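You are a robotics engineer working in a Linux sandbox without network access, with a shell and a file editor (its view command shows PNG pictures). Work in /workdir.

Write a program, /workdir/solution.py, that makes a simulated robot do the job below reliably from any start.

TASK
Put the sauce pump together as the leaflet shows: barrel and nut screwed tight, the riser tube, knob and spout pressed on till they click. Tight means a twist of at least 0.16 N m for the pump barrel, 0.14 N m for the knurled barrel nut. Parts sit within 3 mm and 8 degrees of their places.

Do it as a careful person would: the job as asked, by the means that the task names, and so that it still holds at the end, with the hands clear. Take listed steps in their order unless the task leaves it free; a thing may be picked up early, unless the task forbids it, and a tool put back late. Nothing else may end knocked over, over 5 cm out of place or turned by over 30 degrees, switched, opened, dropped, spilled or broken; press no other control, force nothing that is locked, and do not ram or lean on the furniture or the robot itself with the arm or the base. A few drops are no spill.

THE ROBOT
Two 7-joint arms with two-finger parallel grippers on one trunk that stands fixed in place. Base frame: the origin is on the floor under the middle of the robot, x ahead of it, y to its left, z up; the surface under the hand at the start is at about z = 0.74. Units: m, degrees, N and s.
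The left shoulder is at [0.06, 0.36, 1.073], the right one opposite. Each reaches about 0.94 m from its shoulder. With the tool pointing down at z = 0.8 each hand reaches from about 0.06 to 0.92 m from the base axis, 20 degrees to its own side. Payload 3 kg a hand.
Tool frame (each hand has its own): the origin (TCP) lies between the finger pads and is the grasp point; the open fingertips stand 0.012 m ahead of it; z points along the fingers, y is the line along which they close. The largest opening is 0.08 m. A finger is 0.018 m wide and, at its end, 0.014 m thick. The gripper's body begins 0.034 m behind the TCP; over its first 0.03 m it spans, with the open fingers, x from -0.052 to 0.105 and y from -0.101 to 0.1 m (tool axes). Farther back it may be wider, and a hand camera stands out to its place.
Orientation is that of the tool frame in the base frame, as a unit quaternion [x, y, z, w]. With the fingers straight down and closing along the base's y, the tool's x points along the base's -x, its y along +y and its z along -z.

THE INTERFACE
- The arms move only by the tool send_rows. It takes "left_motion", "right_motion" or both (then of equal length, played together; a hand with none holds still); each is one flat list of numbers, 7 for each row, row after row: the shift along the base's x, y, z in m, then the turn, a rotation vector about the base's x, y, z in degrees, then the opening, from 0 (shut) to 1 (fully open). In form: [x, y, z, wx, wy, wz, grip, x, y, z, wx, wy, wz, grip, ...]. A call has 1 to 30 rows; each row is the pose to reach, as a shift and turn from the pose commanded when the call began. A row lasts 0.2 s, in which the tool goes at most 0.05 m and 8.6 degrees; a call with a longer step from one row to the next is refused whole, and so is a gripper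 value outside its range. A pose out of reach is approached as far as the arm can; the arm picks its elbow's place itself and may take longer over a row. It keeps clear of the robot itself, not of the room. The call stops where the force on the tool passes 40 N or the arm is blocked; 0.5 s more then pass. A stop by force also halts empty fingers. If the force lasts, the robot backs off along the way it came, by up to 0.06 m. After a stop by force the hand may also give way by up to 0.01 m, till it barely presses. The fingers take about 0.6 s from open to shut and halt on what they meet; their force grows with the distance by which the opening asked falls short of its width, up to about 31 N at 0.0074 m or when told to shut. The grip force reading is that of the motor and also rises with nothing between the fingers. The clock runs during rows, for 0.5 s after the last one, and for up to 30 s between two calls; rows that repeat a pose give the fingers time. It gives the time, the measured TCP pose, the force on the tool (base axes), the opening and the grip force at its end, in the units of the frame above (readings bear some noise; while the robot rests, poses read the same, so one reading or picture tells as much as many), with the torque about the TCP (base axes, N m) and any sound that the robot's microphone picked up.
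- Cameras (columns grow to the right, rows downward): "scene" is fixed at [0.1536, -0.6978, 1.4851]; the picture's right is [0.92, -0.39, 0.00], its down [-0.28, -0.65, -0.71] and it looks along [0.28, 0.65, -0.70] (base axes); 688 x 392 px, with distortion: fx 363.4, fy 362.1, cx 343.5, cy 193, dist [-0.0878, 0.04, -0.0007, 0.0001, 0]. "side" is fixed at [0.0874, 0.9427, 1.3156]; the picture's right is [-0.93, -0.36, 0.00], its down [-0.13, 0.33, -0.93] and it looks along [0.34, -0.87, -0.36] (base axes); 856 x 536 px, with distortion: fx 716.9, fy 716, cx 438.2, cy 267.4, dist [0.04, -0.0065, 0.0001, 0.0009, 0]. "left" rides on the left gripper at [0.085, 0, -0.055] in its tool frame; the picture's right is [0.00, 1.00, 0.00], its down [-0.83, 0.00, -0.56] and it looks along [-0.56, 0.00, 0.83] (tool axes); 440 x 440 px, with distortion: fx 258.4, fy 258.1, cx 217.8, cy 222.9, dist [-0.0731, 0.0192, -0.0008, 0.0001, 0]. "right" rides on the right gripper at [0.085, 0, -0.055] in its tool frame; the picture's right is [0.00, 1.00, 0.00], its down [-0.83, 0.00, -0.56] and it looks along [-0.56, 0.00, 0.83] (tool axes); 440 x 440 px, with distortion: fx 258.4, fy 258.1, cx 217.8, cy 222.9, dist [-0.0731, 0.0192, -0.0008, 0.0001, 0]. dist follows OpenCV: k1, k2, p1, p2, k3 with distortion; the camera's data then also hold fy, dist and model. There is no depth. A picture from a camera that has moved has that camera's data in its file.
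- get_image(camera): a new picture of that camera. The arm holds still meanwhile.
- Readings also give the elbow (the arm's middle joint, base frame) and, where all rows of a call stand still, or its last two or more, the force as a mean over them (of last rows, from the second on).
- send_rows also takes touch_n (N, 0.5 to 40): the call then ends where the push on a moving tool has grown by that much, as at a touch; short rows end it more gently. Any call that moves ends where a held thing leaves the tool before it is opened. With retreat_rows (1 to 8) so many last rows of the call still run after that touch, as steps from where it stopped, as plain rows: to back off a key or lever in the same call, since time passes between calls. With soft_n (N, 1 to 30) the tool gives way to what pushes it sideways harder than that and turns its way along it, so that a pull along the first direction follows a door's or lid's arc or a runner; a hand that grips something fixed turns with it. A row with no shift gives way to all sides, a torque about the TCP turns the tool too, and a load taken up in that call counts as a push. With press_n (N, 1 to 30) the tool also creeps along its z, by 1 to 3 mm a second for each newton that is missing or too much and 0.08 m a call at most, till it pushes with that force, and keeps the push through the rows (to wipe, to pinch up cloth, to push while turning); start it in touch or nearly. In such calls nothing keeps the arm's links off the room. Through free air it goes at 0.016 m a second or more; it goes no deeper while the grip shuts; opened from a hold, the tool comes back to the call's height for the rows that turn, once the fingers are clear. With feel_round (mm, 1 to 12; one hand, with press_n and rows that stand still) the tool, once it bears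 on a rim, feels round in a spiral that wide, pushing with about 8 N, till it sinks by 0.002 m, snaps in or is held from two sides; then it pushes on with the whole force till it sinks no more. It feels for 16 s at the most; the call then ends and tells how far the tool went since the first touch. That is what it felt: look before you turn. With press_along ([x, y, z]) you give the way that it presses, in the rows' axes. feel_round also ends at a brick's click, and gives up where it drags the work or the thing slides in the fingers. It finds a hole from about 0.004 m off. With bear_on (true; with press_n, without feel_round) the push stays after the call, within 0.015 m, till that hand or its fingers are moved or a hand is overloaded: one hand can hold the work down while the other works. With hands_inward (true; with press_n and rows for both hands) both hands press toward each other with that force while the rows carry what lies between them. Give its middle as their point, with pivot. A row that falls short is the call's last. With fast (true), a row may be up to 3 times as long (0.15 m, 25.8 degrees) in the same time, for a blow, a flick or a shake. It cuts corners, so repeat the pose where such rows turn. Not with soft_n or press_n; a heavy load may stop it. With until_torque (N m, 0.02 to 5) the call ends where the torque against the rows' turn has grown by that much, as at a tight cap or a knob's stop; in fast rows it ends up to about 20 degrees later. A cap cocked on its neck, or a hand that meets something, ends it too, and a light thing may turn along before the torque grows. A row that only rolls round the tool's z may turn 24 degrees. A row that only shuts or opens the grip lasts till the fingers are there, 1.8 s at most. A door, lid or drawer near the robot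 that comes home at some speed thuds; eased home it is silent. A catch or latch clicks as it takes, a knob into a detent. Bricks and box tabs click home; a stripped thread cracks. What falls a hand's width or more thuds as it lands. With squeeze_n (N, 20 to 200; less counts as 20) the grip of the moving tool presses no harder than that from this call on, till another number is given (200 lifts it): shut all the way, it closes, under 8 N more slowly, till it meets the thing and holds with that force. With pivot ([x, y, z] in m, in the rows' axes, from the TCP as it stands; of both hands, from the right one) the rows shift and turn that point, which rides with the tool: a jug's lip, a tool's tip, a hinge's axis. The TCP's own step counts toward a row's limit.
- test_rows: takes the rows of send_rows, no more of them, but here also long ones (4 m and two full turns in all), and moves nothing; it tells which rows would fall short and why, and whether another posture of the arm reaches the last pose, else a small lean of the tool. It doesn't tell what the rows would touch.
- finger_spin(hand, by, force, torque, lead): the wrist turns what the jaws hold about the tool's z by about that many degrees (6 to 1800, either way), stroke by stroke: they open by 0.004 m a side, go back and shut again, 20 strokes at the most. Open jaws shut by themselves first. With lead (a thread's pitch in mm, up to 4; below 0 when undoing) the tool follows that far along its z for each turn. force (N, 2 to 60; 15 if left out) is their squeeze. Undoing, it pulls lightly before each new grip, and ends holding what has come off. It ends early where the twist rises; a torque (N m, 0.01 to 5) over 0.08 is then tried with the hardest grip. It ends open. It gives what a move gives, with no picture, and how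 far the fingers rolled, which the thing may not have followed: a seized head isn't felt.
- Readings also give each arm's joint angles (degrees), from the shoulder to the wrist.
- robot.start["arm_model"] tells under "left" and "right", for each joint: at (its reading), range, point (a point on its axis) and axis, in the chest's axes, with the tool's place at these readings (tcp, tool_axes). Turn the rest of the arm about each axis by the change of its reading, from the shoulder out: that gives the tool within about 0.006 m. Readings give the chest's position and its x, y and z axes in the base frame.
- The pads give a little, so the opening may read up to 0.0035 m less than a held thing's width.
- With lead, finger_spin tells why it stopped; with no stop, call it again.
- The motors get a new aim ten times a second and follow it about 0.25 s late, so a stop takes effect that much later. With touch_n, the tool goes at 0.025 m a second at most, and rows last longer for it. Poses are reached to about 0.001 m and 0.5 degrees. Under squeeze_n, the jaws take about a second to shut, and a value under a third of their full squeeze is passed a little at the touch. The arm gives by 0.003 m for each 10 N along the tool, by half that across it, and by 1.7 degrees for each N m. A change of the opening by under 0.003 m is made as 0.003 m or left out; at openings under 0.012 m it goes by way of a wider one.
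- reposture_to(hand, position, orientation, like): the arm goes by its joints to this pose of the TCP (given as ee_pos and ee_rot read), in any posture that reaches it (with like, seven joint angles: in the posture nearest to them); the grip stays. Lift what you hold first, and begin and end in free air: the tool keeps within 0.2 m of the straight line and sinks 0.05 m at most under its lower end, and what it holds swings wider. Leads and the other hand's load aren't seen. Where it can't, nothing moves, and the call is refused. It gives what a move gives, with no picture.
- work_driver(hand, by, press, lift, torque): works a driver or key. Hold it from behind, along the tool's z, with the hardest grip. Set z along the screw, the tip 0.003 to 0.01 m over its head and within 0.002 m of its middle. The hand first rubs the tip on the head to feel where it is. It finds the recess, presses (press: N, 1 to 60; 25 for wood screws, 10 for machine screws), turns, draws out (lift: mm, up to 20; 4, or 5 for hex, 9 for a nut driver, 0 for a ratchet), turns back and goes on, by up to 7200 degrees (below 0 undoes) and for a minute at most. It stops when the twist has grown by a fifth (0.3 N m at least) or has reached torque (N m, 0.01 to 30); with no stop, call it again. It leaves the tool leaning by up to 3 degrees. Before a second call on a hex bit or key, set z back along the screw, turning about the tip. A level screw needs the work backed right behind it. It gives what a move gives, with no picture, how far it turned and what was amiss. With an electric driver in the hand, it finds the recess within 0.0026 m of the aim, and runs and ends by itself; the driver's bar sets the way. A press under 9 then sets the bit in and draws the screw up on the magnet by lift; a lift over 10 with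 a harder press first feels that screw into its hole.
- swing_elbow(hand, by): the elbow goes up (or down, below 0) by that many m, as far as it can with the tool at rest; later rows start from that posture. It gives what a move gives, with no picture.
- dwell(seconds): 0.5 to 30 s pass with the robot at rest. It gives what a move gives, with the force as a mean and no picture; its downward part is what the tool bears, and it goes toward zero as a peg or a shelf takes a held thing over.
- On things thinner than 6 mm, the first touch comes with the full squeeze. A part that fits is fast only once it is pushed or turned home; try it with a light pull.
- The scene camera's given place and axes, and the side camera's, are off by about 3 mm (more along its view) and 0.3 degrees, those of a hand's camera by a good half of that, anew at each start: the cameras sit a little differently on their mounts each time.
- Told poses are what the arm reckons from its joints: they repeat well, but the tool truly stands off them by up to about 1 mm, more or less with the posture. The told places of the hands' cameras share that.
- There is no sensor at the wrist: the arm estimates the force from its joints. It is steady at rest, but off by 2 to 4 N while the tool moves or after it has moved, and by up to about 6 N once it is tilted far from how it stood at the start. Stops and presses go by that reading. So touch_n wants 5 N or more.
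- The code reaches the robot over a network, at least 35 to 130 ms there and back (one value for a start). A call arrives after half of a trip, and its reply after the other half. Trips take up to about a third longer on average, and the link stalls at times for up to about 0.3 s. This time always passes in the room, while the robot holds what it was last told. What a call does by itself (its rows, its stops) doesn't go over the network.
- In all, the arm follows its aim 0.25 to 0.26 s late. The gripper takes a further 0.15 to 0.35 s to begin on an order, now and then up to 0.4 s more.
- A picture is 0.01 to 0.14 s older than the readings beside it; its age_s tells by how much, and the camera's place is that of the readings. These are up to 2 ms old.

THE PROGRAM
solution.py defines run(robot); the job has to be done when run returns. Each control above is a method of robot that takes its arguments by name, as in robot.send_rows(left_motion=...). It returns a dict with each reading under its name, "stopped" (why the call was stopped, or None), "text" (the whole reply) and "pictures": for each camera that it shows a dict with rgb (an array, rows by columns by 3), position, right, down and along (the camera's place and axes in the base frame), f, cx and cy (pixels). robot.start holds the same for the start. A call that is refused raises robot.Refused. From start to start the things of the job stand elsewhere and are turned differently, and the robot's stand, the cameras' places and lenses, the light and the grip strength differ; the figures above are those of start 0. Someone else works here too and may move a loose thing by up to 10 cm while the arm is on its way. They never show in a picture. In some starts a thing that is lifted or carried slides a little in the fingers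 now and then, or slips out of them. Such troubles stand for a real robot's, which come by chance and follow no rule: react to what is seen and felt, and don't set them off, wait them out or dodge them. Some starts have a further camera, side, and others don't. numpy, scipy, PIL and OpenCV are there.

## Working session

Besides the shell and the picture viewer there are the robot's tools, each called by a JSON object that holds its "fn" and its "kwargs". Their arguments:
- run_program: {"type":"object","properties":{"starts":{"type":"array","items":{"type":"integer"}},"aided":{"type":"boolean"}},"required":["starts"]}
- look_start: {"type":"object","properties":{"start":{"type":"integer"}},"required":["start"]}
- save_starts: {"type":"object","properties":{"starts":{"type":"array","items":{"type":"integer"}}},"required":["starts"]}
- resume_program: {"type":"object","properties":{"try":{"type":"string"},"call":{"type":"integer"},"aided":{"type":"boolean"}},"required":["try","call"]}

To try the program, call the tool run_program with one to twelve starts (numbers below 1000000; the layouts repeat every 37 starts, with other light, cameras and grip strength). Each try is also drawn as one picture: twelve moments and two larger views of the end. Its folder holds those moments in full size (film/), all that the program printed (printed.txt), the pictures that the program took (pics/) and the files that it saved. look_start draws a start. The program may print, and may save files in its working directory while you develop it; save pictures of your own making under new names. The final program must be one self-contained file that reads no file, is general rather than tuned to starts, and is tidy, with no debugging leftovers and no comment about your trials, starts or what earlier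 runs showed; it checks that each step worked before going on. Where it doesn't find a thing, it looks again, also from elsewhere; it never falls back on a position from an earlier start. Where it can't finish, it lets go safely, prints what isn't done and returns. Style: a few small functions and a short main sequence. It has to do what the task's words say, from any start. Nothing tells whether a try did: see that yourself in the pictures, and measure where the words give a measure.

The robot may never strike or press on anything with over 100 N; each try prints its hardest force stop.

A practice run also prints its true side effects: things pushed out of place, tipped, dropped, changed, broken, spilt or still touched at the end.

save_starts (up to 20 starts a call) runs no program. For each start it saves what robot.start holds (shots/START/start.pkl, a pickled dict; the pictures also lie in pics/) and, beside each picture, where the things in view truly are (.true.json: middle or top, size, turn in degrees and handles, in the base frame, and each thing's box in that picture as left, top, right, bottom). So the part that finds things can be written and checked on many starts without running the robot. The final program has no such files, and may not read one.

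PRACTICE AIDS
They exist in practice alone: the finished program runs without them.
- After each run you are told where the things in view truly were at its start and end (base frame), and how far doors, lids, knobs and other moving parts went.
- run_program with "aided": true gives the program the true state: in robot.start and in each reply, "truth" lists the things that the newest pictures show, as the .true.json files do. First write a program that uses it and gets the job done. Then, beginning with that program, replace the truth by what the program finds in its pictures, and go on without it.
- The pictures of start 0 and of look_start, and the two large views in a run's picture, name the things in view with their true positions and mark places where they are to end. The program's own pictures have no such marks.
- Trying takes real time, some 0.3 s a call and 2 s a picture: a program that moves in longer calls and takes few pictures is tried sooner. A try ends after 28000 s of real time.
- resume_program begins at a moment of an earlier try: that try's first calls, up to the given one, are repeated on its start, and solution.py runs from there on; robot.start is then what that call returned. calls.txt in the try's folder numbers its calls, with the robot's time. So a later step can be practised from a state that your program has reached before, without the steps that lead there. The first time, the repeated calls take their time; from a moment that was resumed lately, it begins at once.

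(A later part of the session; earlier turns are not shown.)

```bash
cd /workdir; cat src/55_looking.py src/60_grasps.py
```

```text
# ---------------------------------------------------------------- finding things

GLIMPSED, RECOGNISED = 0.18, 0.25


class Cell:
    """The two hands and the scene before them."""

    def __init__(self, robot):
        self.link, self.scene = Link(robot), Scene()
        self.hands = [Hand(self.link, self.scene, side) for side in HANDS]
        self.hands[0].other, self.hands[1].other = self.hands[::-1]
        self.active = self.hands[0]

    def use(self, hand):
        hand.other.park()
        self.active = hand
        return hand

    def stand_back(self):
        for hand in sorted(self.hands, key=lambda hand: bool(hand.part)):
            hand.park()

    def nearer(self, point):
        """The hand on the point's side of the gap between the boards."""
        return self.hands[int(point[1] < np.mean([self.scene.poses[board][1, 3] for board in BOARDS]))]

    def observer(self, point):
        hand = self.nearer(point)
        return self.use(hand.other if hand.part else hand)


def look_round(hand, centre):
    return list(hand.views(centre, (110, 20, -70, -140), 0.25, 0.06))


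def find_boards(cell):
    """Looks over the table till both boards show; gives each hand's pictures."""
    pictures = [[], []]
    for x, y in ((0.42, 0.25), (0.32, 0.33), (0.55, 0.2)):
        for hand, own in zip(cell.hands, pictures):
            hand.travel(tool_at(x, y * hand.sign - 0.05, 1.12))
            own.append(hand.look())
        slabs = blue_slabs(sum(pictures, []))
        if len(slabs) == len(BOARDS):
            cell.scene.poses.update(zip(BOARDS, slabs), table=slabs[1], wall=slabs[1])
            return pictures
    raise Trouble("the boards are not to be seen")


def survey(cell):
    """Calibrates the hand cameras and finds the boards, the leaflet and all parts that show."""
    scene, pictures = cell.scene, find_boards(cell)
    for hand, board, own in zip(cell.hands, BOARDS, pictures):
        own += look_round(cell.use(hand), scene.poses[board][:3, 3])
        hand.calibrate(own)
        scene.poses[board] = fit(SHAPES[board][:1], scene.poses[board], own, leeway(10, 0.01, 0.01, 3), reaches=COARSE)[0]
    leaflet, share = find_leaflet(pictures[0][:-2] + pictures[1][:-2], [(SHAPES[board], scene.poses[board]) for board in BOARDS])
    if share > 0.25:
        scene.poses["leaflet"] = leaflet
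    for (board, names), own in zip(BOARDS.items(), pictures):
        for name in names:
            spot(scene, name, own, scene.poses[board][:3, 3])


def spot(scene, name, pictures, centre):
    pose, share = scene.find(name, pictures, centre, 0.33)
    if share > GLIMPSED:
        scene.poses[name] = pose
    return share > GLIMPSED


def inspect(cell, name, roll=0):
    """Looks at a thing from close by; gives the pictures if it is about where it was thought to be."""
    scene = cell.scene
    middle = carry(scene.poses[name], middle_of(scene.solids(name)))
    pictures = list(cell.observer(middle).views(middle, (roll - 50, roll + 50), 0.07))
    pose, share = scene.find(name, pictures, middle, 0.035)
    if share > RECOGNISED:
        scene.poses[name] = pose
        return pictures
    scene.decoys[name].append(middle)


def missing(scene, name, pictures):
    """Whether pictures that should show a part don't."""
    solids, screens = scene.solids(name), scene.screens(name)
    shown = [picture for picture in pictures if len(picture.edges_of(solids, scene.poses[name], screens)) > 20]
    return len(shown) > 2 and scene.refine(name, scene.poses[name], shown)[1] < 0.18


def locate(cell, name):
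    """Finds a thing where it was, else round there, else anywhere on the table; gives close pictures of it."""
    scene = cell.scene
    pictures = name in scene.poses and inspect(cell, name)
    boards = [scene.poses[board][:3, 3] for board in sorted(BOARDS, key=lambda board: name not in BOARDS[board])]
    centres = [scene.last_known(name), *boards, *(np.mean(boards, 0) + (x, y, 0) for x, y in itertools.product((-0.12, 0.12), (0, 0.4, -0.4)))]
    for centre, roll in zip([centre for centre in centres if centre is not None], itertools.cycle((0, 80, -80))):
        if pictures:
            break
        around = look_round(cell.observer(centre), centre)
        moved = [part for part in PLACES if part != name and part in scene.poses and missing(scene, part, around)]
        for part in moved:
            scene.traces[part] = scene.poses.pop(part)[:3, 3]
        found = spot(scene, name, around, centre)
        for part in moved:
            spot(scene, part, around, centre)
        pictures = found and inspect(cell, name, roll)
    if not pictures:
        raise Trouble(f"the {name} is not to be found")
    return pictures


def mate_of(scene, name):
    """The solids and pose of what a part goes onto."""
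    mate = PLACES[name].mate
    return SHAPES[mate], scene.poses["block"] @ scene.mounted.get(mate, np.eye(4))


def measure_block(scene, pictures, held=()):
    """Fits the assembly to close pictures; tells whether it is about where it was."""
    pose, share = fit(scene.solids("block"), scene.poses["block"], pictures, leeway(2, 0.3, 0.01, 1), [*held, *scene.screens("block")], COARSE[2:])
    if share > RECOGNISED and apart(pose, scene.poses["block"]) < 6 * MM:
        scene.poses["block"] = pose
        return True
    return False


def study(cell, hand):
    """Measures the assembly with an empty hand, and looks for it if it has gone."""
    scene = cell.scene
    if "block" in scene.poses:
        top = np.r_[carry(scene.poses["block"], (0, -SOCKET_GAP * MM / 2, 0))[:2], top_of(scene.solids("block"), scene.poses["block"])]
        if measure_block(scene, list(cell.use(hand).views(top, (50, -50), 0.05, -0.02))):
            return
    locate(cell, "block")


def height_in_place(cell, name):
    """How far above its place the part is seen in the assembly, or None if it isn't."""
    scene = cell.scene
    top = np.r_[scene.place(name)[:2, 3], top_of(SHAPES[name], scene.place(name))]
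    for picture in cell.active.views(top, (0, 90, -90), 0.06, -0.07 if name in SUNK else 0):
        measure_block(scene, [picture], [(SHAPES[name], scene.place(name))])
        guesses = [shift(z=lift) @ scene.place(name) for lift in np.linspace(0, THREAD_LENGTH, 3 if name in SCREWED else 1)]
        pose, share = best_fit(SHAPES[name], guesses, [picture], leeway(0.7, 1, 0.01, 1), scene.screens(name))
        offset = (pose - scene.place(name))[:3, 3]
        if share > RECOGNISED and np.hypot(*offset[:2]) < 3 * MM:
            return offset[2]


# ---------------------------------------------------------------- choosing grasps
# A handle is a round stretch of a part that the jaws can close on (or open into). The tool may spin round it, be pitched
# from along it to across it, stand back from it, and roll to pinch it by its faces. Only a final grasp, from the part's
# top end, can set it in; the others serve to hand it over or to get it out of a tight spot.

Handle = collections.namedtuple("Handle", "frame width pitches backs spins inside rolls cost", defaults=(None, None, (0,), 0))
Grasp = collections.namedtuple("Grasp", "pose frame width ready shut final cost")
ALONG, ACROSS = (0, 15, -15), (90, -90, 72, -72, 108, -108)
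ANYHOW = (*ALONG, 30, -30, 42, -42, 54, -54, *ACROSS, 150, -150, 180)
STANDOFF = 0.04


def up_by(millimetres, y=0):
    return shift(0, y * MM, millimetres * MM)


def along_shank(heights, width, backs, frame=np.eye(4)):
    """Handles for taking a long part across, the first being the best."""
    return [Handle(frame @ up_by(z), width, ACROSS, backs, cost=0.4 * index) for index, z in enumerate(heights)]


HANDLES = {
    "large ball": [Handle(up_by(11), 22, (0,), (8,))],
    "small ball": [Handle(up_by(8), 16, (0,), (8,))],
    "seal": [Handle(up_by(5), 3, (0,), (12,), inside=(0, 7))],
    "barrel": [Handle(up_by(81), 40, ALONG, (7.5,)), *along_shank((35, 20, 50), 40, (0, 4))],
    "riser": [Handle(up_by(112), 22, ALONG, (0,)), *along_shank((55, 42, 30, 63, 18, 93, 105), 22, (1, 4, 7.5)),
              Handle(up_by(77.75), 3.5, (90,), (23.3,), rolls=(90, -90), cost=5)],
    "lid": [Handle(up_by(8, -29), 70.5, (0,), (8,), (90, 270), (60, 80))],
    "spring": [Handle(up_by(44), 31.5, ALONG, (6,)), *along_shank((15, 27), 31.5, (0, 4))],
    "plunger": [Handle(up_by(85), 13.6, ALONG, (3,)), *along_shank((45, 30, 60, 80), 13.6, (2, 5, 8))],
    "nut": [Handle(up_by(9), 49.6, ANYHOW, (7, 9, 11))],
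    "yellow collar": [Handle(up_by(6), 29.4, ANYHOW, (8.5, 10.5, 12.5))],
    "green collar": [Handle(up_by(6), 29.4, ANYHOW, (8.5, 10.5, 12.5))],
    "knob": [Handle(up_by(9), 37.5, ANYHOW, (8, 10))],
    "spout": [Handle(up_by(18), 23.6, ALONG, (7,), (0, 180, 12, -12, 168, 192)),
              *along_shank((50, 40, 30), 11.2, (4, 6.5, 9), SPOUT_PIPE),
              Handle(up_by(4), 23.6, ACROSS, (3, 7), (90, 270, 70, 250, 110, 290), cost=4)],
}


def grasps_of(name, pose):
    """All grasps of a part that lies in that pose, in the part's frame."""
    for handle in HANDLES[name]:
        spins = handle.spins or np.degrees(np.arctan2(*(pose @ handle.frame)[2, 1::-1])) + np.arange(0, 360, 15)
        openings = [handle.inside] if handle.inside else [(handle.width + room, 0) for room in (16, 7)]
        for spin, pitch, roll in itertools.product(spins, handle.pitches, handle.rolls):
            frame, final = handle.frame @ turn(z=spin), abs(pitch) < 60
            tool, cost = frame @ turn(y=-pitch) @ DOWN @ turn(z=roll), handle.cost + (abs(pitch) / 10 if final else 7 + abs(abs(pitch) - 90) / 40)
            for back, (ready, shut) in itertools.product(handle.backs, openings):
                tight = (back - handle.backs[0]) / 3 + 1.5 * (ready < openings[0][0])
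                yield Grasp(tool @ up_by(-back), frame, handle.width * MM, ready * MM, shut * MM, final, cost + tight)


def loose_opening(grasp):
    """The opening that lets the part go."""
    return grasp.ready if grasp.shut else grasp.width + 6 * MM


def standing_off(tool, distance=STANDOFF):
    return tool @ shift(z=-distance)


def cheapest(options, count, extra=lambda *option: 0):
    """The cheapest of the options (cost, hand, tool pose, ...), leaving out those much like a cheaper one.
    An extra cost is worked out only for those that come into question."""
    queue, taken = sorted((option[0], index, False) for index, option in enumerate(options)), []
    while queue and queue[0][0] < np.inf and len(taken) < count:
        cost, index, complete = heapq.heappop(queue)
        hand, tool, *rest = options[index][1:]
        if any(hand is other and apart(tool, like) < 8 * MM and turn_between(tool, like) < 12 for other, like in taken):
            continue
        if complete:
            taken.append((hand, tool))
            yield hand, tool, *rest
        else:
            heapq.heappush(queue, (cost + extra(hand, tool, *rest), index, True))


def setting_in(name, place, hold):
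    """The tool's pose at the end of setting a part in, before any turning."""
    tool = shift(z=THREAD_LENGTH * (name in SCREWED)) @ place @ inverse(hold)
    return shift(z=max(0, place[2, 3] + (PLACES[name].lowest - PLACES[name].z) * MM - tool[2, 3])) @ tool


def hovering(scene, name, tool, hold):
    """That pose raised till the part is just over its mate."""
    return shift(z=top_of(*mate_of(scene, name)) + 12 * MM - (tool @ hold)[2, 3]) @ tool


def settings(hand, name, grasp, hold):
    """The ways to set the part in, the easiest first: the hand, the tool's pose and the part's turn about its own axis."""
    scene, options = hand.scene, []
    for spin in [turn(z=spin) for spin in range(0, 1 if name in KEYED else 360, 15)]:
        tool = setting_in(name, scene.place(name) @ spin, hold)
        options.append((hand.strain(tool), hand, tool, spin))
    opening, bodies = max(loose_opening(grasp), grasp.width), scene.bodies(name)
    return cheapest(options, 12, lambda _, tool, spin: crowding(tool, opening, bodies) + hand.effort(hovering(scene, name, tool, hold), tool) / 2)


def meetings(giver, name, held, hold):
    """The giver's poses and the taker's grasps for handing a part over, the easiest first."""
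    taker, giving, options = giver.other, [(PALM + fingers(held.ready), np.eye(4))], []
    for grasp in grasps_of(name, hold):
        taken = hold @ grasp.pose
        cost = grasp.cost + crowding(taken, grasp.ready, giving) if grasp.cost < 1.6 else np.inf
        if cost == np.inf or name in KEYED and not any(settings(taker, name, grasp, inverse(grasp.pose))):
            continue
        for slew, spin in itertools.product((0, 30, -30), range(0, 360, 20)):
            toward = carry(turn(z=slew), (0, -giver.sign, 0))
            pose = turn(*toward * spin) @ swing(UP - taken[:3, 2], toward)
            if max(pose[2, 2], (pose @ taken)[2, 2]) < 0.1:
                lowest = min(carry(tool, PALM_SKIN[::10])[:, 2].min() for tool in (pose, pose @ taken))
                pose = shift(0.58, 0, giver.scene.level() - min(lowest, -0.08)) @ pose
                askew = sum(abs(tool[0, 2] - 0.15) for tool in (pose, pose @ taken))
                options.append((cost + giver.strain(pose) + taker.strain(pose @ taken) + 2 * askew, taker, pose @ taken, pose, grasp))
    for _, tool, pose, grasp in cheapest(options, 30):
        if giver.effort(pose, standing_off(pose, 0.08)) + taker.effort(standing_off(tool, 0.1), tool) < np.inf:
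            yield pose, grasp


def choose_pick(cell, name):
    """The hand, tool pose and grasp for picking a part up; if possible so that it can then be set in or handed over."""
    scene, options, makeshifts = cell.scene, [], []
    found, bodies = scene.poses[name], scene.bodies(name)
    for pose in [found] + [found @ about(middle_of(SHAPES[name]), DOWN)] * (name in ALIKE_AT_BOTH_ENDS):
        for grasp in grasps_of(name, pose):
            tool = pose @ grasp.pose
            if tool[2, 2] < -0.64:
                options += [(grasp.cost + hand.strain(tool) + 4 * (hand is not cell.nearer(tool[:3, 3])), hand, tool, grasp) for hand in cell.hands]
    for hand, tool, grasp in cheapest(options, 150, lambda _, tool, grasp: crowding(tool, grasp.ready, bodies)):
        if crowding(standing_off(tool), grasp.ready, bodies) + hand.effort(standing_off(tool), tool, shift(z=0.1) @ tool) < np.inf:
            if any((settings if grasp.final else meetings)(hand, name, grasp, inverse(grasp.pose))):
                return hand, tool, grasp
            makeshifts.append((hand, tool, grasp))
    if not makeshifts:
        raise Trouble(f"there is no way to grasp the {name}")
    return makeshifts[0]


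def strokes_ahead(stroke):
    """The poses that try out a stroke: from standing off, and twice forth and back."""
    return standing_off(stroke[0]), *(stroke[::3] + stroke[::-3]) * 2


def choose_stroke(cell, name, opening):
    """A hand and the tool poses of a long and easy stroke that turns a screwed part clockwise."""
    place, bodies, options = shift(z=THREAD_LENGTH / 2) @ cell.scene.place(name), cell.scene.bodies(name), []
    grips = [up_by(91) @ DOWN] if name == "barrel" else [up_by(15) @ turn(y=pitch) @ DOWN @ up_by(-6) for pitch in (44, -44)]
    for hand, grip in itertools.product(cell.hands, grips):
        tools = [place @ turn(z=-STROKE_STEP * index) @ grip for index in range(360 // STROKE_STEP)]
        costs = [crowding(tool, opening, bodies) + hand.strain(tool) for tool in tools]
        for count, first in itertools.product((36, 24, 18, 12), range(0, len(tools), 3)):
            arc = np.arange(first, first + count) % len(tools)
            stroke = [shift(z=-THREAD_PITCH * step / len(tools)) @ tools[index] for step, index in enumerate(arc)]
            options.append((np.take(costs, arc).mean() + 60 / count, hand, stroke[0], stroke))
    for hand, _, stroke in cheapest(options, 1, lambda hand, _, stroke: hand.effort(*strokes_ahead(stroke))):
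        return hand, stroke
    raise Trouble(f"there is no way to turn the {name}")
```

```bash
cd /workdir; cat src/70_steps.py src/90_main.py; cat dev/debug.py
```

```text
# ---------------------------------------------------------------- handling parts

def take(hand, name, tool, grasp):
    """Goes in from standing off, and grips."""
    hand.settle(standing_off(tool, 0.025))
    sink = 3 * MM * (name == "seal")
    left = hand.creep(standing_off(tool, -sink))
    if left < sink + 2.5 * MM:
        hand.jaws(grasp.shut)
        if hand.grips() and abs(hand.read("gripper_width") - grasp.width) < 3 * MM:
            hand.part, hand.grasp = name, grasp
            hand.hold = shift(*(inverse(hand.pose) @ tool)[:3, 3] * (1, 0, 1)) @ inverse(grasp.pose)
            return
    width = hand.read("gripper_width")
    hand.jaws(grasp.ready)
    hand.creep(standing_off(tool))
    raise Trouble(f"the {hand.side} hand missed the {name}: {left / MM:.0f} mm short, {width / MM:.0f} mm open")


def measure_hold(hand, picture):
    """Fits the held part to a picture of the hand's own camera."""
    if hand.part not in (*BALLS, "seal"):
        pose = hand.pose @ hand.hold
        slack = leeway(1.5, 1.5, 1, 4) * (1, 0.1, 1, 0.1, 1, 1)
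        slid = [pose, *(hand.pose @ shift(x * MM, 0, z * MM) @ hand.hold for x, z in ((5, 0), (-5, 0), (0, 5), (0, -5), (0, 10)))]
        slid += spun(pose, hand.grasp.frame, (-24, -12, 12, 24)) * (hand.part == "spout")
        fits = [fit(SHAPES[hand.part], guess, [picture], slack, reaches=COARSE[2:], pivot=guess @ hand.grasp.frame) for guess in slid]
        fitted, share = max(fits, key=lambda found: found[1] * (1.2 if found is fits[0] else 1))
        if share > 0.2:
            hand.hold = inverse(hand.pose) @ fitted


def pick(cell, name):
    """Finds a part and lifts it; gives the hand that holds it."""
    scene, pictures = cell.scene, locate(cell, name)
    hand, tool, grasp = choose_pick(cell, name)
    if name == "lid":
        study(cell, hand)
    hand.opening = grasp.ready
    cell.use(hand).travel(standing_off(tool), tool)
    before, picture = scene.poses[name], hand.look()
    pose = scene.refine(name, before, [*pictures, picture])[0]
    correction = carry(pose @ inverse(before), tool[:3, 3]) - tool[:3, 3]
    if scene.refine(name, pose, [picture])[1] < GLIMPSED or np.linalg.norm(correction) > 5 * MM:
        raise Trouble(f"the {name} is not where it was")
    take(hand, name, shift(*correction) @ tool, grasp)
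    del scene.poses[name]
    hand.move(shift(z=0.05) @ hand.aim, step=0.01)
    measure_hold(hand, hand.look())
    return hand


def meet(cell, giver):
    """Holds the part out where the other hand can reach it; gives that hand's grasp."""
    for pose, grasp in meetings(cell.use(giver), giver.part, giver.grasp, giver.hold):
        if giver.arrives(pose, standing_off(pose, 0.08)):
            return grasp
    name = giver.part
    put_down(cell, giver)
    raise Trouble(f"the {name} can't be handed over as it is held")


def hand_over(cell, giver):
    """Passes the part to the other hand, which takes it from its top end."""
    name, taker = giver.part, giver.other
    grasp = meet(cell, giver)
    measure_hold(giver, giver.look())
    held = giver.pose @ giver.hold
    taker.opening = grasp.ready
    taker.travel(standing_off(held @ grasp.pose, 0.1), held @ grasp.pose)
    taker.move(standing_off(held @ grasp.pose))
    seen = fit(SHAPES[name], held, [taker.look()], leeway(1.5, 1.5, 1, 1), giver.bodies()[:1], COARSE[2:])[0]
    try:
        take(taker, name, seen @ grasp.pose, grasp)
    except Trouble:
        taker.move(standing_off(taker.aim, 0.06))
        raise
    giver.release(giver.grasp.ready)
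    giver.move(standing_off(giver.aim, 0.08))
    measure_hold(cell.use(taker), taker.look())
    return taker


def put_down(cell, hand):
    """Stands or lays what the hand holds on the freest spot of its board."""
    scene, name, skin = cell.scene, cell.use(hand).part, hand.skin()
    axis = (DOWN @ hand.hold @ hand.grasp.frame)[:3, 2]
    level = swing(axis, axis * (1, 1, 0) if abs(axis[2]) < 0.5 else axis * UP) @ DOWN
    level[2, 3] = 13 * MM - carry(level, skin)[:, 2].min()
    spots = carry(scene.poses[list(BOARDS)[hand.sign < 0]], list(itertools.product(np.linspace(-0.09, 0.06, 6), np.linspace(-0.06, 0.06, 5), [0])))
    taken = cKDTree(np.vstack([carry(pose, skin_of(solids, 10 * MM)) for solids, pose in scene.screens() if solids]))
    tool = max((shift(*spot) @ turn(z=hand.easy_yaw(spot) + roll) @ level for spot in spots for roll in (0, 45, -45, 90, -90)),
               key=lambda tool: taken.query(carry(tool, skin[::3]))[0].min())
    hand.travel(shift(z=0.03) @ tool, tool)
    hand.creep(shift(z=-0.02) @ tool)
    scene.poses[name] = hand.pose @ hand.hold
    hand.release(hand.grasp.ready)
    hand.move(shift(z=0.05) @ hand.aim)


def lower(hand, name, goal):
    """Lowers the part to the goal, feeling for the way in where it lands on a rim; tells whether it got there."""
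    beyond = 0 if PLACES[name].lowest else 5 * MM
    for feeling in (True, False):
        left = hand.creep(shift(z=goal[2, 3] - beyond - hand.aim[2, 3]) @ hand.aim) - beyond
        if left > 3.5 * MM and feeling:
            hand.follow([hand.aim] * 3, press_n=10, feel_round=3, press_along=[0, 0, -1])
        if hand.pose[2, 3] - goal[2, 3] < 3.5 * MM:
            return not beyond or left > -4 * MM
    return False


def press(hand, clicks):
    """Pushes the held part down till one more click has been heard; tells whether it has."""
    rest = hand.read("contact_force")[2]
    for _ in range(12):
        if hand.link.clicks > clicks or hand.read("contact_force")[2] > rest + 31:
            break
        hand.follow([shift(z=-1.2 * MM) @ hand.aim] * 2)
    hand.follow([shift(z=hand.pose[2, 3] - hand.aim[2, 3]) @ hand.aim] * 2)
    return hand.link.clicks > clicks


def set_in(cell, hand):
    """Carries the held part to the assembly, sets it in and lets go."""
    scene, name, clicks = cell.scene, hand.part, cell.link.clicks
    for _, tool, spin in settings(cell.use(hand), name, hand.grasp, hand.hold):
        if hand.arrives(hovering(scene, name, tool, hand.hold), tool):
            break
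    else:
        put_down(cell, hand)
        raise Trouble(f"the {name} can't be set in as it is held")
    picture = hand.look()
    measure_hold(hand, picture)
    if name != "lid" and not measure_block(scene, [picture], [(SHAPES[name], hand.pose @ hand.hold)]):
        raise Trouble("the block is not where it was")
    goal = setting_in(name, scene.place(name) @ spin, hand.hold)
    above = hovering(scene, name, goal, hand.hold)
    hand.settle(above)
    if not lower(hand, name, goal) or name in PRESSED and not press(hand, clicks):
        height = hand.pose[2, 3] - goal[2, 3]
        hand.creep(shift(z=above[2, 3] - hand.aim[2, 3]) @ hand.aim)
        raise Trouble(f"the {name} did not go home; it stayed {height / MM:.0f} mm above its place")
    hand.release(loose_opening(hand.grasp))
    scene.poses[name] = scene.place(name)
    hand.move(shift(z=0.03) @ hand.aim, step=0.015)


def push_home(cell, name):
    """Presses on a part that stands loose in its place, with the shut fingertips."""
    scene, hand = cell.scene, cell.active
    top = np.r_[scene.place(name)[:2, 3], top_of(SHAPES[name], scene.place(name)) + 12 * MM]
    tool = min((tool_at(*top, yaw=yaw) for yaw in range(0, 360, 15)), key=lambda tool: hand.strain(tool) + crowding(tool, 0, scene.bodies(name)))
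    hand.opening = 0
    hand.travel(standing_off(tool, 0.02))
    hand.creep(shift(z=-4 * MM) @ tool)
    clicked = press(hand, cell.link.clicks)
    hand.move(standing_off(tool, 0.02))
    if not clicked:
        raise Trouble(f"the {name} did not click")


def turn_once(hand, stroke, opening, axis):
    """Grips, turns along the stroke and comes back open; gives the twist that the part took at the end."""
    hand.jaws(0)
    gripped = hand.grips()
    if gripped and hand.follow(stroke[1:-2], until_torque=0.3):
        hand.follow([about(axis, turn(z=-degrees)) @ hand.aim for degrees in (2, 4, 6, 8, 10, 12, 12)])
    loaded = hand.read("wrist_torque")[2]
    hand.jaws(opening)
    twist = loaded - hand.read("wrist_torque")[2]
    nearest = np.argmin([turn_between(pose, hand.aim) for pose in stroke])
    hand.follow(lines(hand.aim, stroke[nearest]) + stroke[nearest::-1])
    return twist * gripped


def is_tight(twists):
    """One reading of the twist has to be far over what is asked; two in a row may be less so."""
    return twists[-1] > 0.26 or min(twists[-2:]) > 0.18


def screw(cell, name):
    """Turns a part clockwise, stroke by stroke, till it is tight. An arm that drifts toward its limits begins anew."""
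    degrees_left, twists, opening = 1.8 * 360 * THREAD_LENGTH / THREAD_PITCH, [0], (HANDLES[name][0].width + 9) * MM
    while not is_tight(twists):
        if degrees_left < 0:
            raise Trouble(f"the {name} did not get tight")
        hand, stroke = choose_stroke(cell, name, opening)
        cell.use(hand).opening = opening
        hand.travel(*strokes_ahead(stroke))
        if hand.creep(stroke[0]) > 3 * MM:
            raise Trouble(f"something is in the way at the {name}")
        while not is_tight(twists) and degrees_left >= 0:
            twists.append(turn_once(hand, stroke, opening, cell.scene.place(name)[:3, 3]))
            degrees_left -= STROKE_STEP * (len(stroke) - 3)
            if hand.arm.trace(hand.joints, stroke + stroke[::-1])[1][0] == np.inf:
                break
        hand.move(standing_off(hand.aim))


# ---------------------------------------------------------------- the job

def bring(cell, name):
    """Gets a part into its place, from wherever it is."""
    hand = next((hand for hand in cell.hands if hand.part), None)
    if hand or "block" not in cell.scene.poses:
        study(cell, hand.other if hand else cell.active)
    hand = hand or pick(cell, name)
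    set_in(cell, hand if hand.grasp.final else hand_over(cell, hand))


def lies_in_place(cell, name):
    """Whether a part that was let go or lost over the assembly has landed in its place."""
    scene, point = cell.scene, cell.scene.last_known(name)
    near = point is not None and "block" in scene.poses and np.hypot(*(point - scene.place(name)[:3, 3])[:2]) < 0.03
    return near and height_in_place(cell, name) is not None


def install(cell, name):
    """Does one step of the leaflet, and tries again where something goes wrong."""
    scene, clicks = cell.scene, cell.link.clicks
    for attempt in range(TRIES):
        try:
            if attempt:
                cell.stand_back()
            if not lies_in_place(cell, name):
                bring(cell, name)
            if name in SCREWED:
                screw(cell, name)
            if name in PRESSED and cell.link.clicks == clicks:
                push_home(cell, name)
            height = height_in_place(cell, name)
            if height is not None and abs(height) < 3 * MM:
                scene.mounted[name] = inverse(scene.poses["block"]) @ scene.place(name)
                scene.poses.pop(name, None)
                return
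            raise Trouble(f"the {name} is not seen in its place")
        except Trouble as trouble:
            print(f"Trying again: {trouble}.")
            cell.active.failures.append(cell.active.aim)
    raise Trouble(f"the {name} is not in its place after {TRIES} tries")


def clear_away(cell):
    for hand in sorted(cell.hands, key=lambda hand: bool(hand.part)):
        try:
            if hand.part:
                put_down(cell, hand)
            hand.park()
        except Trouble as trouble:
            print(f"While clearing away: {trouble}.")


def run(robot):
    cell = Cell(robot)
    try:
        survey(cell)
        for name in PLACES:
            install(cell, name)
        print("The pump is assembled.")
    except Trouble as trouble:
        print(f"Stopped: {trouble}. Not done:", ", ".join(name for name in PLACES if name not in cell.scene.mounted))
    clear_away(cell)


# ======== development only
import pickle, time, traceback, os
TN={'block':'valve block','large ball':'large valve ball','small ball':'small valve ball','seal':'barrel seal','barrel':'pump barrel','riser':'riser tube','lid':'pump lid','spring':'return spring','plunger':'plunger','nut':'knurled barrel nut','knob':'plunger knob','spout':'sauce spout','yellow collar':'portion collar','green collar':'portion collar'}
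class D: repo=0; n=0; truth=[]; events=[]; log=None; cell=None; clock=0; t0=time.time(); depth=0
def say(*a):
    D.log.write(f'[{D.n} {D.clock:.0f}s {time.time()-D.t0:.0f}r] '+' '.join(str(np.round(x,2)) if isinstance(x,(float,np.ndarray,np.floating)) else str(x) for x in a)+'\n'); D.log.flush()
def vs(n,P):
    if P is None: return 'none'
    c=carry(P,middle_of(SHAPES[n])); l=[t for t in D.truth if t['name']==TN[n]]
    if not l: return f'at {c.round(3)}'
    t=min(l,key=lambda t:np.linalg.norm(c-t['centre']))
    return f"err {((c-t['centre'])*1000).round(1)} tilt {angle(P[:3,2],UP):.1f}/{t['tilt']}"+(f" yaw {wrapped(heading(P)-t['yaw']-90):.1f}" if n in('block','lid') else '')
def event(kind,name,pics,**k):
    s=D.cell.scene
    D.events.append(dict(kind=kind,name=name,n=D.n,pics=[(*p.tag,p.pose.copy()) for p in pics],poses=dict(s.poses),mounted=dict(s.mounted),truth=D.truth,**k))
_call=Link.call
def call(self,control,**a):
    D.n+=1
    try: r=_call(self,control,**a)
    except Trouble:
        D.n-=1; say('   REFUSED',control,{k:np.round(v,3).tolist() for k,v in a.items() if k in('like','position','orientation')},[self.readings[s+'_joint angles'] for s in HANDS]); raise
    D.clock=self.readings['clock']
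    if r.get('truth'):
        names={t['name'] for t in r['truth']}; D.truth=[t for t in D.truth if t['name'] not in names]+r['truth']
    if control=='test_rows':
        if 'every row' not in r['text']: say('   test:',r['text'][:130].replace('\n',' | '))
    elif control!='get_image':
        extra=[l[:170] for l in r['text'].split('\n') if (not l.startswith(('left','right','chest','clock','stops so far','hardest press')) or 'out of reach' in l) and 'changed by as much' not in l]
        if control=='reposture_to':
            d=np.abs(np.subtract(r[a['hand']+'_joint angles'],a['like'])).max(); D.repo+=1
            if d>8: say('   reposture off',a['hand'],np.round(a['like']),r[a['hand']+'_joint angles'])
        for sd in HANDS:
            if abs(r[sd+'_elbow'][1])>0.48 or abs(r[sd+'_joint angles'][2])>60: say('   POSTURE',sd,r[sd+'_joint angles'],r[sd+'_elbow'])
        if extra: say('   reply:',extra)
    return r
Link.call=call
def wrap(owner,fname,after,before=None):
    f=getattr(owner,fname) if owner else globals()[fname]
    def g(*a,**k):
        b=before(*a,**k) if before else None
        r=f(*a,**k); after(r,b,*a,**k); return r
    setattr(owner,fname,g) if owner else globals().__setitem__(fname,g)
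def _look(r,b,h): r.tag=(D.n,h.side,h.read('gripper_width'),h.pose)
wrap(Hand,'look',_look)
def _find(r,b,s,n,pics,c,span): say(' find',n,span,'share',float(r[1]),vs(n,r[0])); event('find',n,pics,centre=c,span=span,result=r)
wrap(Scene,'find',_find)
_fit=fit
def fit(solids,guess,pictures,*a,**k):
    r=_fit(solids,guess,pictures,*a,**k); who=traceback.extract_stack(limit=2)[0].name
    if who in('measure_block','hand_over'):
        n=next((n for n in TN if SHAPES[n] is solids),'block')
        say('  fit',who,n,'share',float(r[1]),'moved',(r[0]-guess)[:3,3]*1000,vs(n,r[0])); event(who,n,pictures,guess=guess,result=r,pivot=k.get('pivot'))
    return r
def _hold(r,b,h,p):
    if h.part in(*BALLS,'seal'): return
    P=h.pose@h.hold; say('  hold',h.part,'share',float(agreement(SHAPES[h.part],P,[p])),'moved(tool)',(carry(h.hold,h.grasp.frame[:3,3])-carry(b,h.grasp.frame[:3,3]))*1000,'turned',float(angle(b[:3,2],h.hold[:3,2])),vs(h.part,P)); event('measure_hold',h.part,[p],guess=h.pose@b,result=(P,0),pivot=h.pose@b@h.grasp.frame)
wrap(None,'measure_hold',_hold,lambda h,p:h.hold)
_best=best_fit
def best_fit(solids,guesses,pictures,*a,**k):
    r=_best(solids,guesses,pictures,*a,**k); who=traceback.extract_stack(limit=2)[0].name
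    if who=='height_in_place':
        n=next(n for n in TN if SHAPES[n] is solids); say('  sits',n,'share',float(r[1]),'off',(r[0]-guesses[0])[:3,3]*1000,vs(n,r[0])); event(who,n,pictures,result=r,guess=guesses[0])
    if who=='find_leaflet': say('  leaflet',float(r[1]))
    return r
_refine=Scene.refine
def refine(s,n,guess,pics,*a):
    r=_refine(s,n,guess,pics,*a); who=traceback.extract_stack(limit=2)[0].name
    if who not in('find','likeliest','<listcomp>'): say('  refine',who,n,len(pics),'share',float(r[1]),vs(n,r[0])); event('refine',n,pics,guess=guess,result=r)
    return r
Scene.refine=refine
def att(h,T): return f'{h.side} {T[:3,3].round(3)} lean {rotation_vector(swing(-UP,T[:3,2]))[:2].round()} yaw {heading(swing(T[:3,2],-UP)@T@DOWN):.0f}'
wrap(None,'choose_pick',lambda r,b,c,n:say(' pick',n,att(r[0],r[1]),'final' if r[2].final else 'PASS','cost',float(r[2].cost),'crowd',float(crowding(r[1],r[2].ready,c.scene.bodies(n)))))
wrap(None,'choose_stroke',lambda r,b,c,n,o:say(' stroke',n,att(r[0],r[1][0]),len(r[1]),'camz',float(r[1][0][2,0]),r[0].arm.posture(*strokes_ahead(r[1]))[0].round()))
wrap(None,'lower',lambda r,b,h,n,g:say('  lowered',r,att(h,g),[round(q) for q in h.read('joint angles')]))
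wrap(None,'meet',lambda r,b,c,g:say(' meeting',att(g,g.pose),att(g.other,g.pose@g.hold@r.pose),r.cost))
wrap(Hand,'creep',lambda r,b,h,g:say('  creep left',float(r*1000),'z',float(h.pose[2,3]*1000),'calls',D.n-b,'F',h.read('contact_force')),lambda *a:D.n)
wrap(Hand,'jaws',lambda r,b,h,o:say('  jaws',float(o*1000),'->',round(h.read('gripper_width')*1000,1),'Mz',b,h.read('wrist_torque')[2]),lambda h,o:h.read('wrist_torque')[2])
wrap(None,'press',lambda r,b,h,c:say('  press',r,'z',float(h.pose[2,3]*1000)))
wrap(Hand,'calibrate',lambda r,b,h,p:say(' lens',(h.lens-CAMERA[:3,3])*1000))
def _pre_install(c,n):
    say('==',n); pickle.dump(dict(poses=c.scene.poses,mounted=c.scene.mounted,hands=[(h.lens,h.opening) for h in c.hands]),open(f'state_{D.n}.pkl','wb'))
def _post_install(r,b,c,n): say(' done',n,vs(n,c.scene.place(n)))
wrap(None,'install',_post_install,_pre_install)
_print=print
def print(*a): _print(*a); say('!!',*a)
_Cell=Cell
def Cell(robot):
    D.cell=_Cell(robot); return D.cell
RESUME=None; ONLY=None
_survey=survey
def survey(cell):
    if not RESUME: return _survey(cell)
    st=pickle.load(open(f'/workdir/runs/{RESUME[0]}/state_{RESUME[1]}.pkl','rb')); D.n=RESUME[1]
    cell.scene.poses,cell.scene.mounted=st['poses'],st['mounted']
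    for h,v in zip(cell.hands,st['hands']): h.lens,h.opening=v
_install=install
def install(c,n):
    if n not in c.scene.mounted and (not ONLY or n in ONLY): _install(c,n)
_run=run
def run(robot):
    D.log=open('log.txt','w'); D.n=0; D.events=[]; D.truth=robot.start.get('truth') or []; D.t0=time.time()
    try: _run(robot)
    finally:
        say('end; repostures',D.repo); pickle.dump(D.events,open('events.pkl','wb'))
```

```bash
cd /workdir; for s in 1 7 10 11 12 13 14 15 16 18 19 20; do echo "--- $s"; grep -E '!!|REFUSED|POSTURE|reposture off|end;' runs/035_start$s/log.txt | cut -c1-220; done
```

```text
--- 1
[463 1012s 1549r] !! The pump is assembled.
[464 1015s 1551r] end; repostures 12
--- 7
[172 414s 755r] !! Trying again: the riser left the left hand.
[265 592s 955r] !! Trying again: the left hand did not get through: stopped in row 6 (left hand): the held thing left the tool; the commanded pose is now the measured one.
[266 595s 958r] !! Trying again: the spring left the left hand.
[275 618s 984r]    reposture off left [ 32.   3.   0. 128.  -0.  49.  71.] [17.8, 2.8, 14.5, 127.9, -0.9, 49.6, 71.6]
[518 1148s 1666r] !! Trying again: the spout can't be set in as it is held.
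[533 1180s 1696r] !! Trying again: the spout left the left hand.
[576 1260s 1802r] !! The pump is assembled.
[577 1264s 1804r] end; repostures 21
--- 10
[501 1061s 1688r] !! The pump is assembled.
[502 1065s 1690r] end; repostures 10
--- 11
[160 393s 728r] !! Trying again: the left hand missed the riser: 1 mm short, 0 mm open.
[361 834s 1321r] !! Trying again: the yellow collar is not where it was.
[497 1086s 1646r] !! The pump is assembled.
[498 1090s 1649r] end; repostures 13
--- 12
[471 1054s 1610r] !! The pump is assembled.
[472 1058s 1613r] end; repostures 12
--- 13
[424 946s 1446r] !! Trying again: the spout can't be handed over as it is held.
[472 1028s 1563r] !! The pump is assembled.
[473 1032s 1566r] end; repostures 12
--- 14
[454 980s 1518r] !! The pump is assembled.
[455 984s 1521r] end; repostures 8
--- 15
[465 1015s 1534r] !! The pump is assembled.
[466 1020s 1537r] end; repostures 8
--- 16
[171 424s 768r] !! Trying again: the block is not where it was.
[189 475s 841r] !! Trying again: the riser did not go home; it stayed 14 mm above its place.
[512 1085s 1795r] !! Trying again: the spout is not seen in its place.
[512 1085s 1796r] !! Trying again: the left hand has no way to [0.36 0.4  1.1 ].
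[512 1085s 1797r] !! Trying again: the left hand has no way to [0.36 0.4  1.1 ].
[512 1085s 1798r] !! Trying again: the left hand has no way to [0.36 0.4  1.1 ].
[512 1085s 1799r] !! Trying again: the left hand has no way to [0.36 0.4  1.1 ].
[512 1085s 1800r] !! Trying again: the left hand has no way to [0.36 0.4  1.1 ].
[512 1085s 1800r] !! Stopped: the spout is not in its place after 6 tries. Not done: spout
[512 1085s 1801r] !! While clearing away: the left hand has no way to [0.36 0.4  1.1 ].
[512 1085s 1801r] end; repostures 11
--- 18
[366 844s 1386r]    REFUSED reposture_to {'like': [9.687, 13.631, 0.0, 111.442, 0.002, 85.494, 0.002], 'position': [0.54, -0.278, 0.985], 'orientation': [-0.081, 0.961, -0.022, -0.263]} [[7.4, -48.5, -12.6, 155.3, -10.0,
[373 858s 1401r] !! Trying again: the green collar can't be set in as it is held.
[472 1028s 1629r] !! The pump is assembled.
[473 1032s 1631r] end; repostures 10
--- 19
[375 870s 1445r] !! Trying again: the yellow collar is not where it was.
[493 1113s 1757r] !! Trying again: the spout can't be set in as it is held.
[533 1178s 1851r] !! The pump is assembled.
[534 1182s 1854r] end; repostures 15
--- 20
[476 1037s 1595r] !! The pump is assembled.
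[477 1041s 1598r] end; repostures 14
```

```bash
cd /workdir; awk '/== riser/,/== lid/' runs/035_start16/log.txt | cut -c1-200; echo ......; awk '/== spout/,0' runs/035_start16/log.txt | cut -c1-200
```

```text
[155 394s 737r] == riser
[161 407s 750r]  find riser 0.04 share 0.51 err [-0.9 -0.5 -0.6] tilt 0.0/0
[161 407s 751r]  pick riser left [0.754 0.115 0.864] lean [-0.  0.] yaw -70 final cost 0.0 crowd 0.09
[163 412s 755r]   refine pick riser 3 share 0.53 err [-0.7 -0.5 -0.5] tilt 0.0/0
[163 412s 755r]   refine pick riser 1 share 0.64 err [-0.5 -1.2 -0.7] tilt 1.3/0
[166 417s 759r]   creep left 0.61 z 864.6 calls 1 F [-0.2, 0.7, 0.4]
[167 418s 760r]   jaws 0.0 -> 21.8 Mz 0.14 0.15
[169 420s 763r]   hold riser share 0.56 moved(tool) [-0.89 -0.1   0.86] turned 0.15 err [-0.  -1.1 -1.7] tilt 0.2/0
[171 424s 768r]   hold riser share 0.53 moved(tool) [ 0.15 -0.02 -0.13] turned 0.14 err [-1.2 -1.1 -1.7] tilt 0.1/1
[171 424s 768r]   fit measure_block block share 0.25 moved [ 0.19 -0.98 -0.12] err [ 1.2  1.4 -1.5] tilt 0.0/0 yaw 4.6
[171 424s 768r] !! Trying again: the block is not where it was.
[177 438s 784r]   fit measure_block block share 0.32 moved [ 0.32 -2.17  0.29] err [ 1.1  0.3 -1.1] tilt 0.0/0 yaw 4.1
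[180 446s 794r]   hold riser share 0.53 moved(tool) [ 0.41  0.02 -0.17] turned 0.24 err [-0.4 -0.8 -2. ] tilt 0.1/1
[180 446s 794r]   fit measure_block block share 0.35 moved [ 0.4  -1.19  0.13] err [ 1.  -0.8 -1. ] tilt 0.0/0 yaw 2.9
[184 452s 800r]   creep left 22.22 z 899.5 calls 2 F [-2.7, 0.5, -1.2]
[185 469s 832r]    reply: ['the left tool went since the first touch: [-0.0021, 0.0013, -0.0018]']
[188 472s 838r]   creep left 18.72 z 896.0 calls 3 F [-0.5, 0.6, -0.4]
[188 472s 838r]   lowered False left [ 0.639 -0.109  0.882] lean [ 1. -0.] yaw -95 [36, 46, 5, 76, -5, 59, -54]
[189 475s 841r]   creep left -0.39 z 912.7 calls 1 F [-1.2, -0.4, -1.9]
[189 475s 841r] !! Trying again: the riser did not go home; it stayed 14 mm above its place.
[195 487s 863r]   fit measure_block block share 0.42 moved [-0.07  1.01 -0.03] err [ 0.1  0.5 -1. ] tilt 0.0/0 yaw 1.0
[198 496s 875r]   hold riser share 0.48 moved(tool) [-0.09 -0.04 -1.56] turned 0.58 err [-1.1 -0.9 -1.8] tilt 0.6/0
[198 496s 875r]   fit measure_block block share 0.5 moved [-0.72 -0.67 -0.34] err [-1.2  0.  -1.3] tilt 0.0/0 yaw -0.6
[202 502s 885r]   creep left 6.26 z 881.6 calls 2 F [-2.0, -1.0, -0.2]
[202 502s 885r]   lowered True left [ 0.634 -0.107  0.88 ] lean [ 1. -1.] yaw -143 [37, 46, 3, 77, -4, 56, -102]
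[211 511s 900r]    reply: ['heard: snap']
[212 512s 901r]   press True z 880.1
[213 514s 904r]   jaws 28.0 -> 28.5 Mz 0.13 0.14
[216 518s 908r]   fit measure_block block share 0.49 moved [ 0.65 -0.32  0.1 ] err [-0.6 -0.3 -1.2] tilt 0.0/0 yaw 0.3
[216 518s 908r]   sits riser share 0.55 off [ 0.25 -0.06 -0.24] err [-0.5 -0.  -2. ] tilt 0.0/0
[216 518s 908r]  done riser err [-0.8  0.  -1.8] tilt 0.0/0
[216 518s 908r] == lid
......
[469 1014s 1549r] == spout
[473 1024s 1559r]  find spout 0.04 share 0.51 err [-0.2  2.4 -1.7] tilt 90.3/91
[473 1024s 1563r]  pick spout right [ 0.604 -0.422  0.758] lean [14.  3.] yaw 102 PASS cost 8.67 crowd 3.63
[475 1035s 1571r]   refine pick spout 3 share 0.53 err [-0.3  2.4 -1.4] tilt 90.3/91
[475 1035s 1571r]   refine pick spout 1 share 0.56 err [-0.4  2.4 -1.3] tilt 90.4/91
[478 1040s 1575r]   creep left 0.62 z 758.7 calls 1 F [-1.7, -2.4, 1.2]
[479 1041s 1576r]   jaws 0.0 -> 10.9 Mz 0.1 0.03
[481 1043s 1579r]   hold spout share 0.4 moved(tool) [ 0.13  0.03 -0.36] turned 0.06 err [-0.4  2.2 -0.4] tilt 90.5/91
[482 1048s 1587r]  meeting right [0.58  0.    1.052] lean [ 45. -14.] yaw 14 left [0.637 0.017 1.073] lean [-45. -14.] yaw -7 1.5
[483 1048s 1588r]   hold spout share 0.43 moved(tool) [ 0.52 -0.01 -1.11] turned 0.41 err [-0.6  0.6 -1. ] tilt 54.7/55
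[486 1052s 1595r]   fit hand_over spout share 0.5 moved [ 0.29 -1.68  0.24] err [-0.1  0.5 -1.4] tilt 54.6/55
[489 1057s 1600r]   creep left 0.19 z 1073.5 calls 1 F [-1.2, -0.3, -0.2]
[490 1058s 1602r]   jaws 0.0 -> 23.0 Mz 0.03 0.03
[491 1059s 1603r]   jaws 27.2 -> 26.9 Mz 0.18 0.19
[494 1063s 1610r]   hold spout share 0.53 moved(tool) [-0.65  0.05  0.44] turned 0.28 err [ 0.7  0.1 -1. ] tilt 54.7/55
[496 1066s 1616r]   hold spout share 0.64 moved(tool) [-0.34 -0.04  0.39] turned 0.5 err [ 0.7 -0.1 -2.2] tilt 0.4/0
[496 1066s 1616r]   fit measure_block block share 0.57 moved [ 0.3  -1.24  0.1 ] err [-0.5 -0.6 -0.8] tilt 0.0/0 yaw -0.1
[500 1072s 1628r]   creep left 6.93 z 922.1 calls 2 F [-1.2, -2.6, -1.0]
[500 1072s 1628r]   lowered True left [ 0.637 -0.108  0.92 ] lean [ 6. 15.] yaw -21 [41, 63, -8, 39, 12, 93, 14]
[509 1081s 1647r]    reply: ['heard: snap']
[510 1082s 1649r]   press True z 920.8
[511 1084s 1651r]   jaws 29.6 -> 30.1 Mz 0.0 0.07
[512 1085s 1795r] !! Trying again: the spout is not seen in its place.
[512 1085s 1796r] !! Trying again: the left hand has no way to [0.36 0.4  1.1 ].
[512 1085s 1797r] !! Trying again: the left hand has no way to [0.36 0.4  1.1 ].
[512 1085s 1798r] !! Trying again: the left hand has no way to [0.36 0.4  1.1 ].
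[512 1085s 1799r] !! Trying again: the left hand has no way to [0.36 0.4  1.1 ].
[512 1085s 1800r] !! Trying again: the left hand has no way to [0.36 0.4  1.1 ].
[512 1085s 1800r] !! Stopped: the spout is not in its place after 6 tries. Not done: spout
[512 1085s 1801r] !! While clearing away: the left hand has no way to [0.36 0.4  1.1 ].
[512 1085s 1801r] end; repostures 11
```

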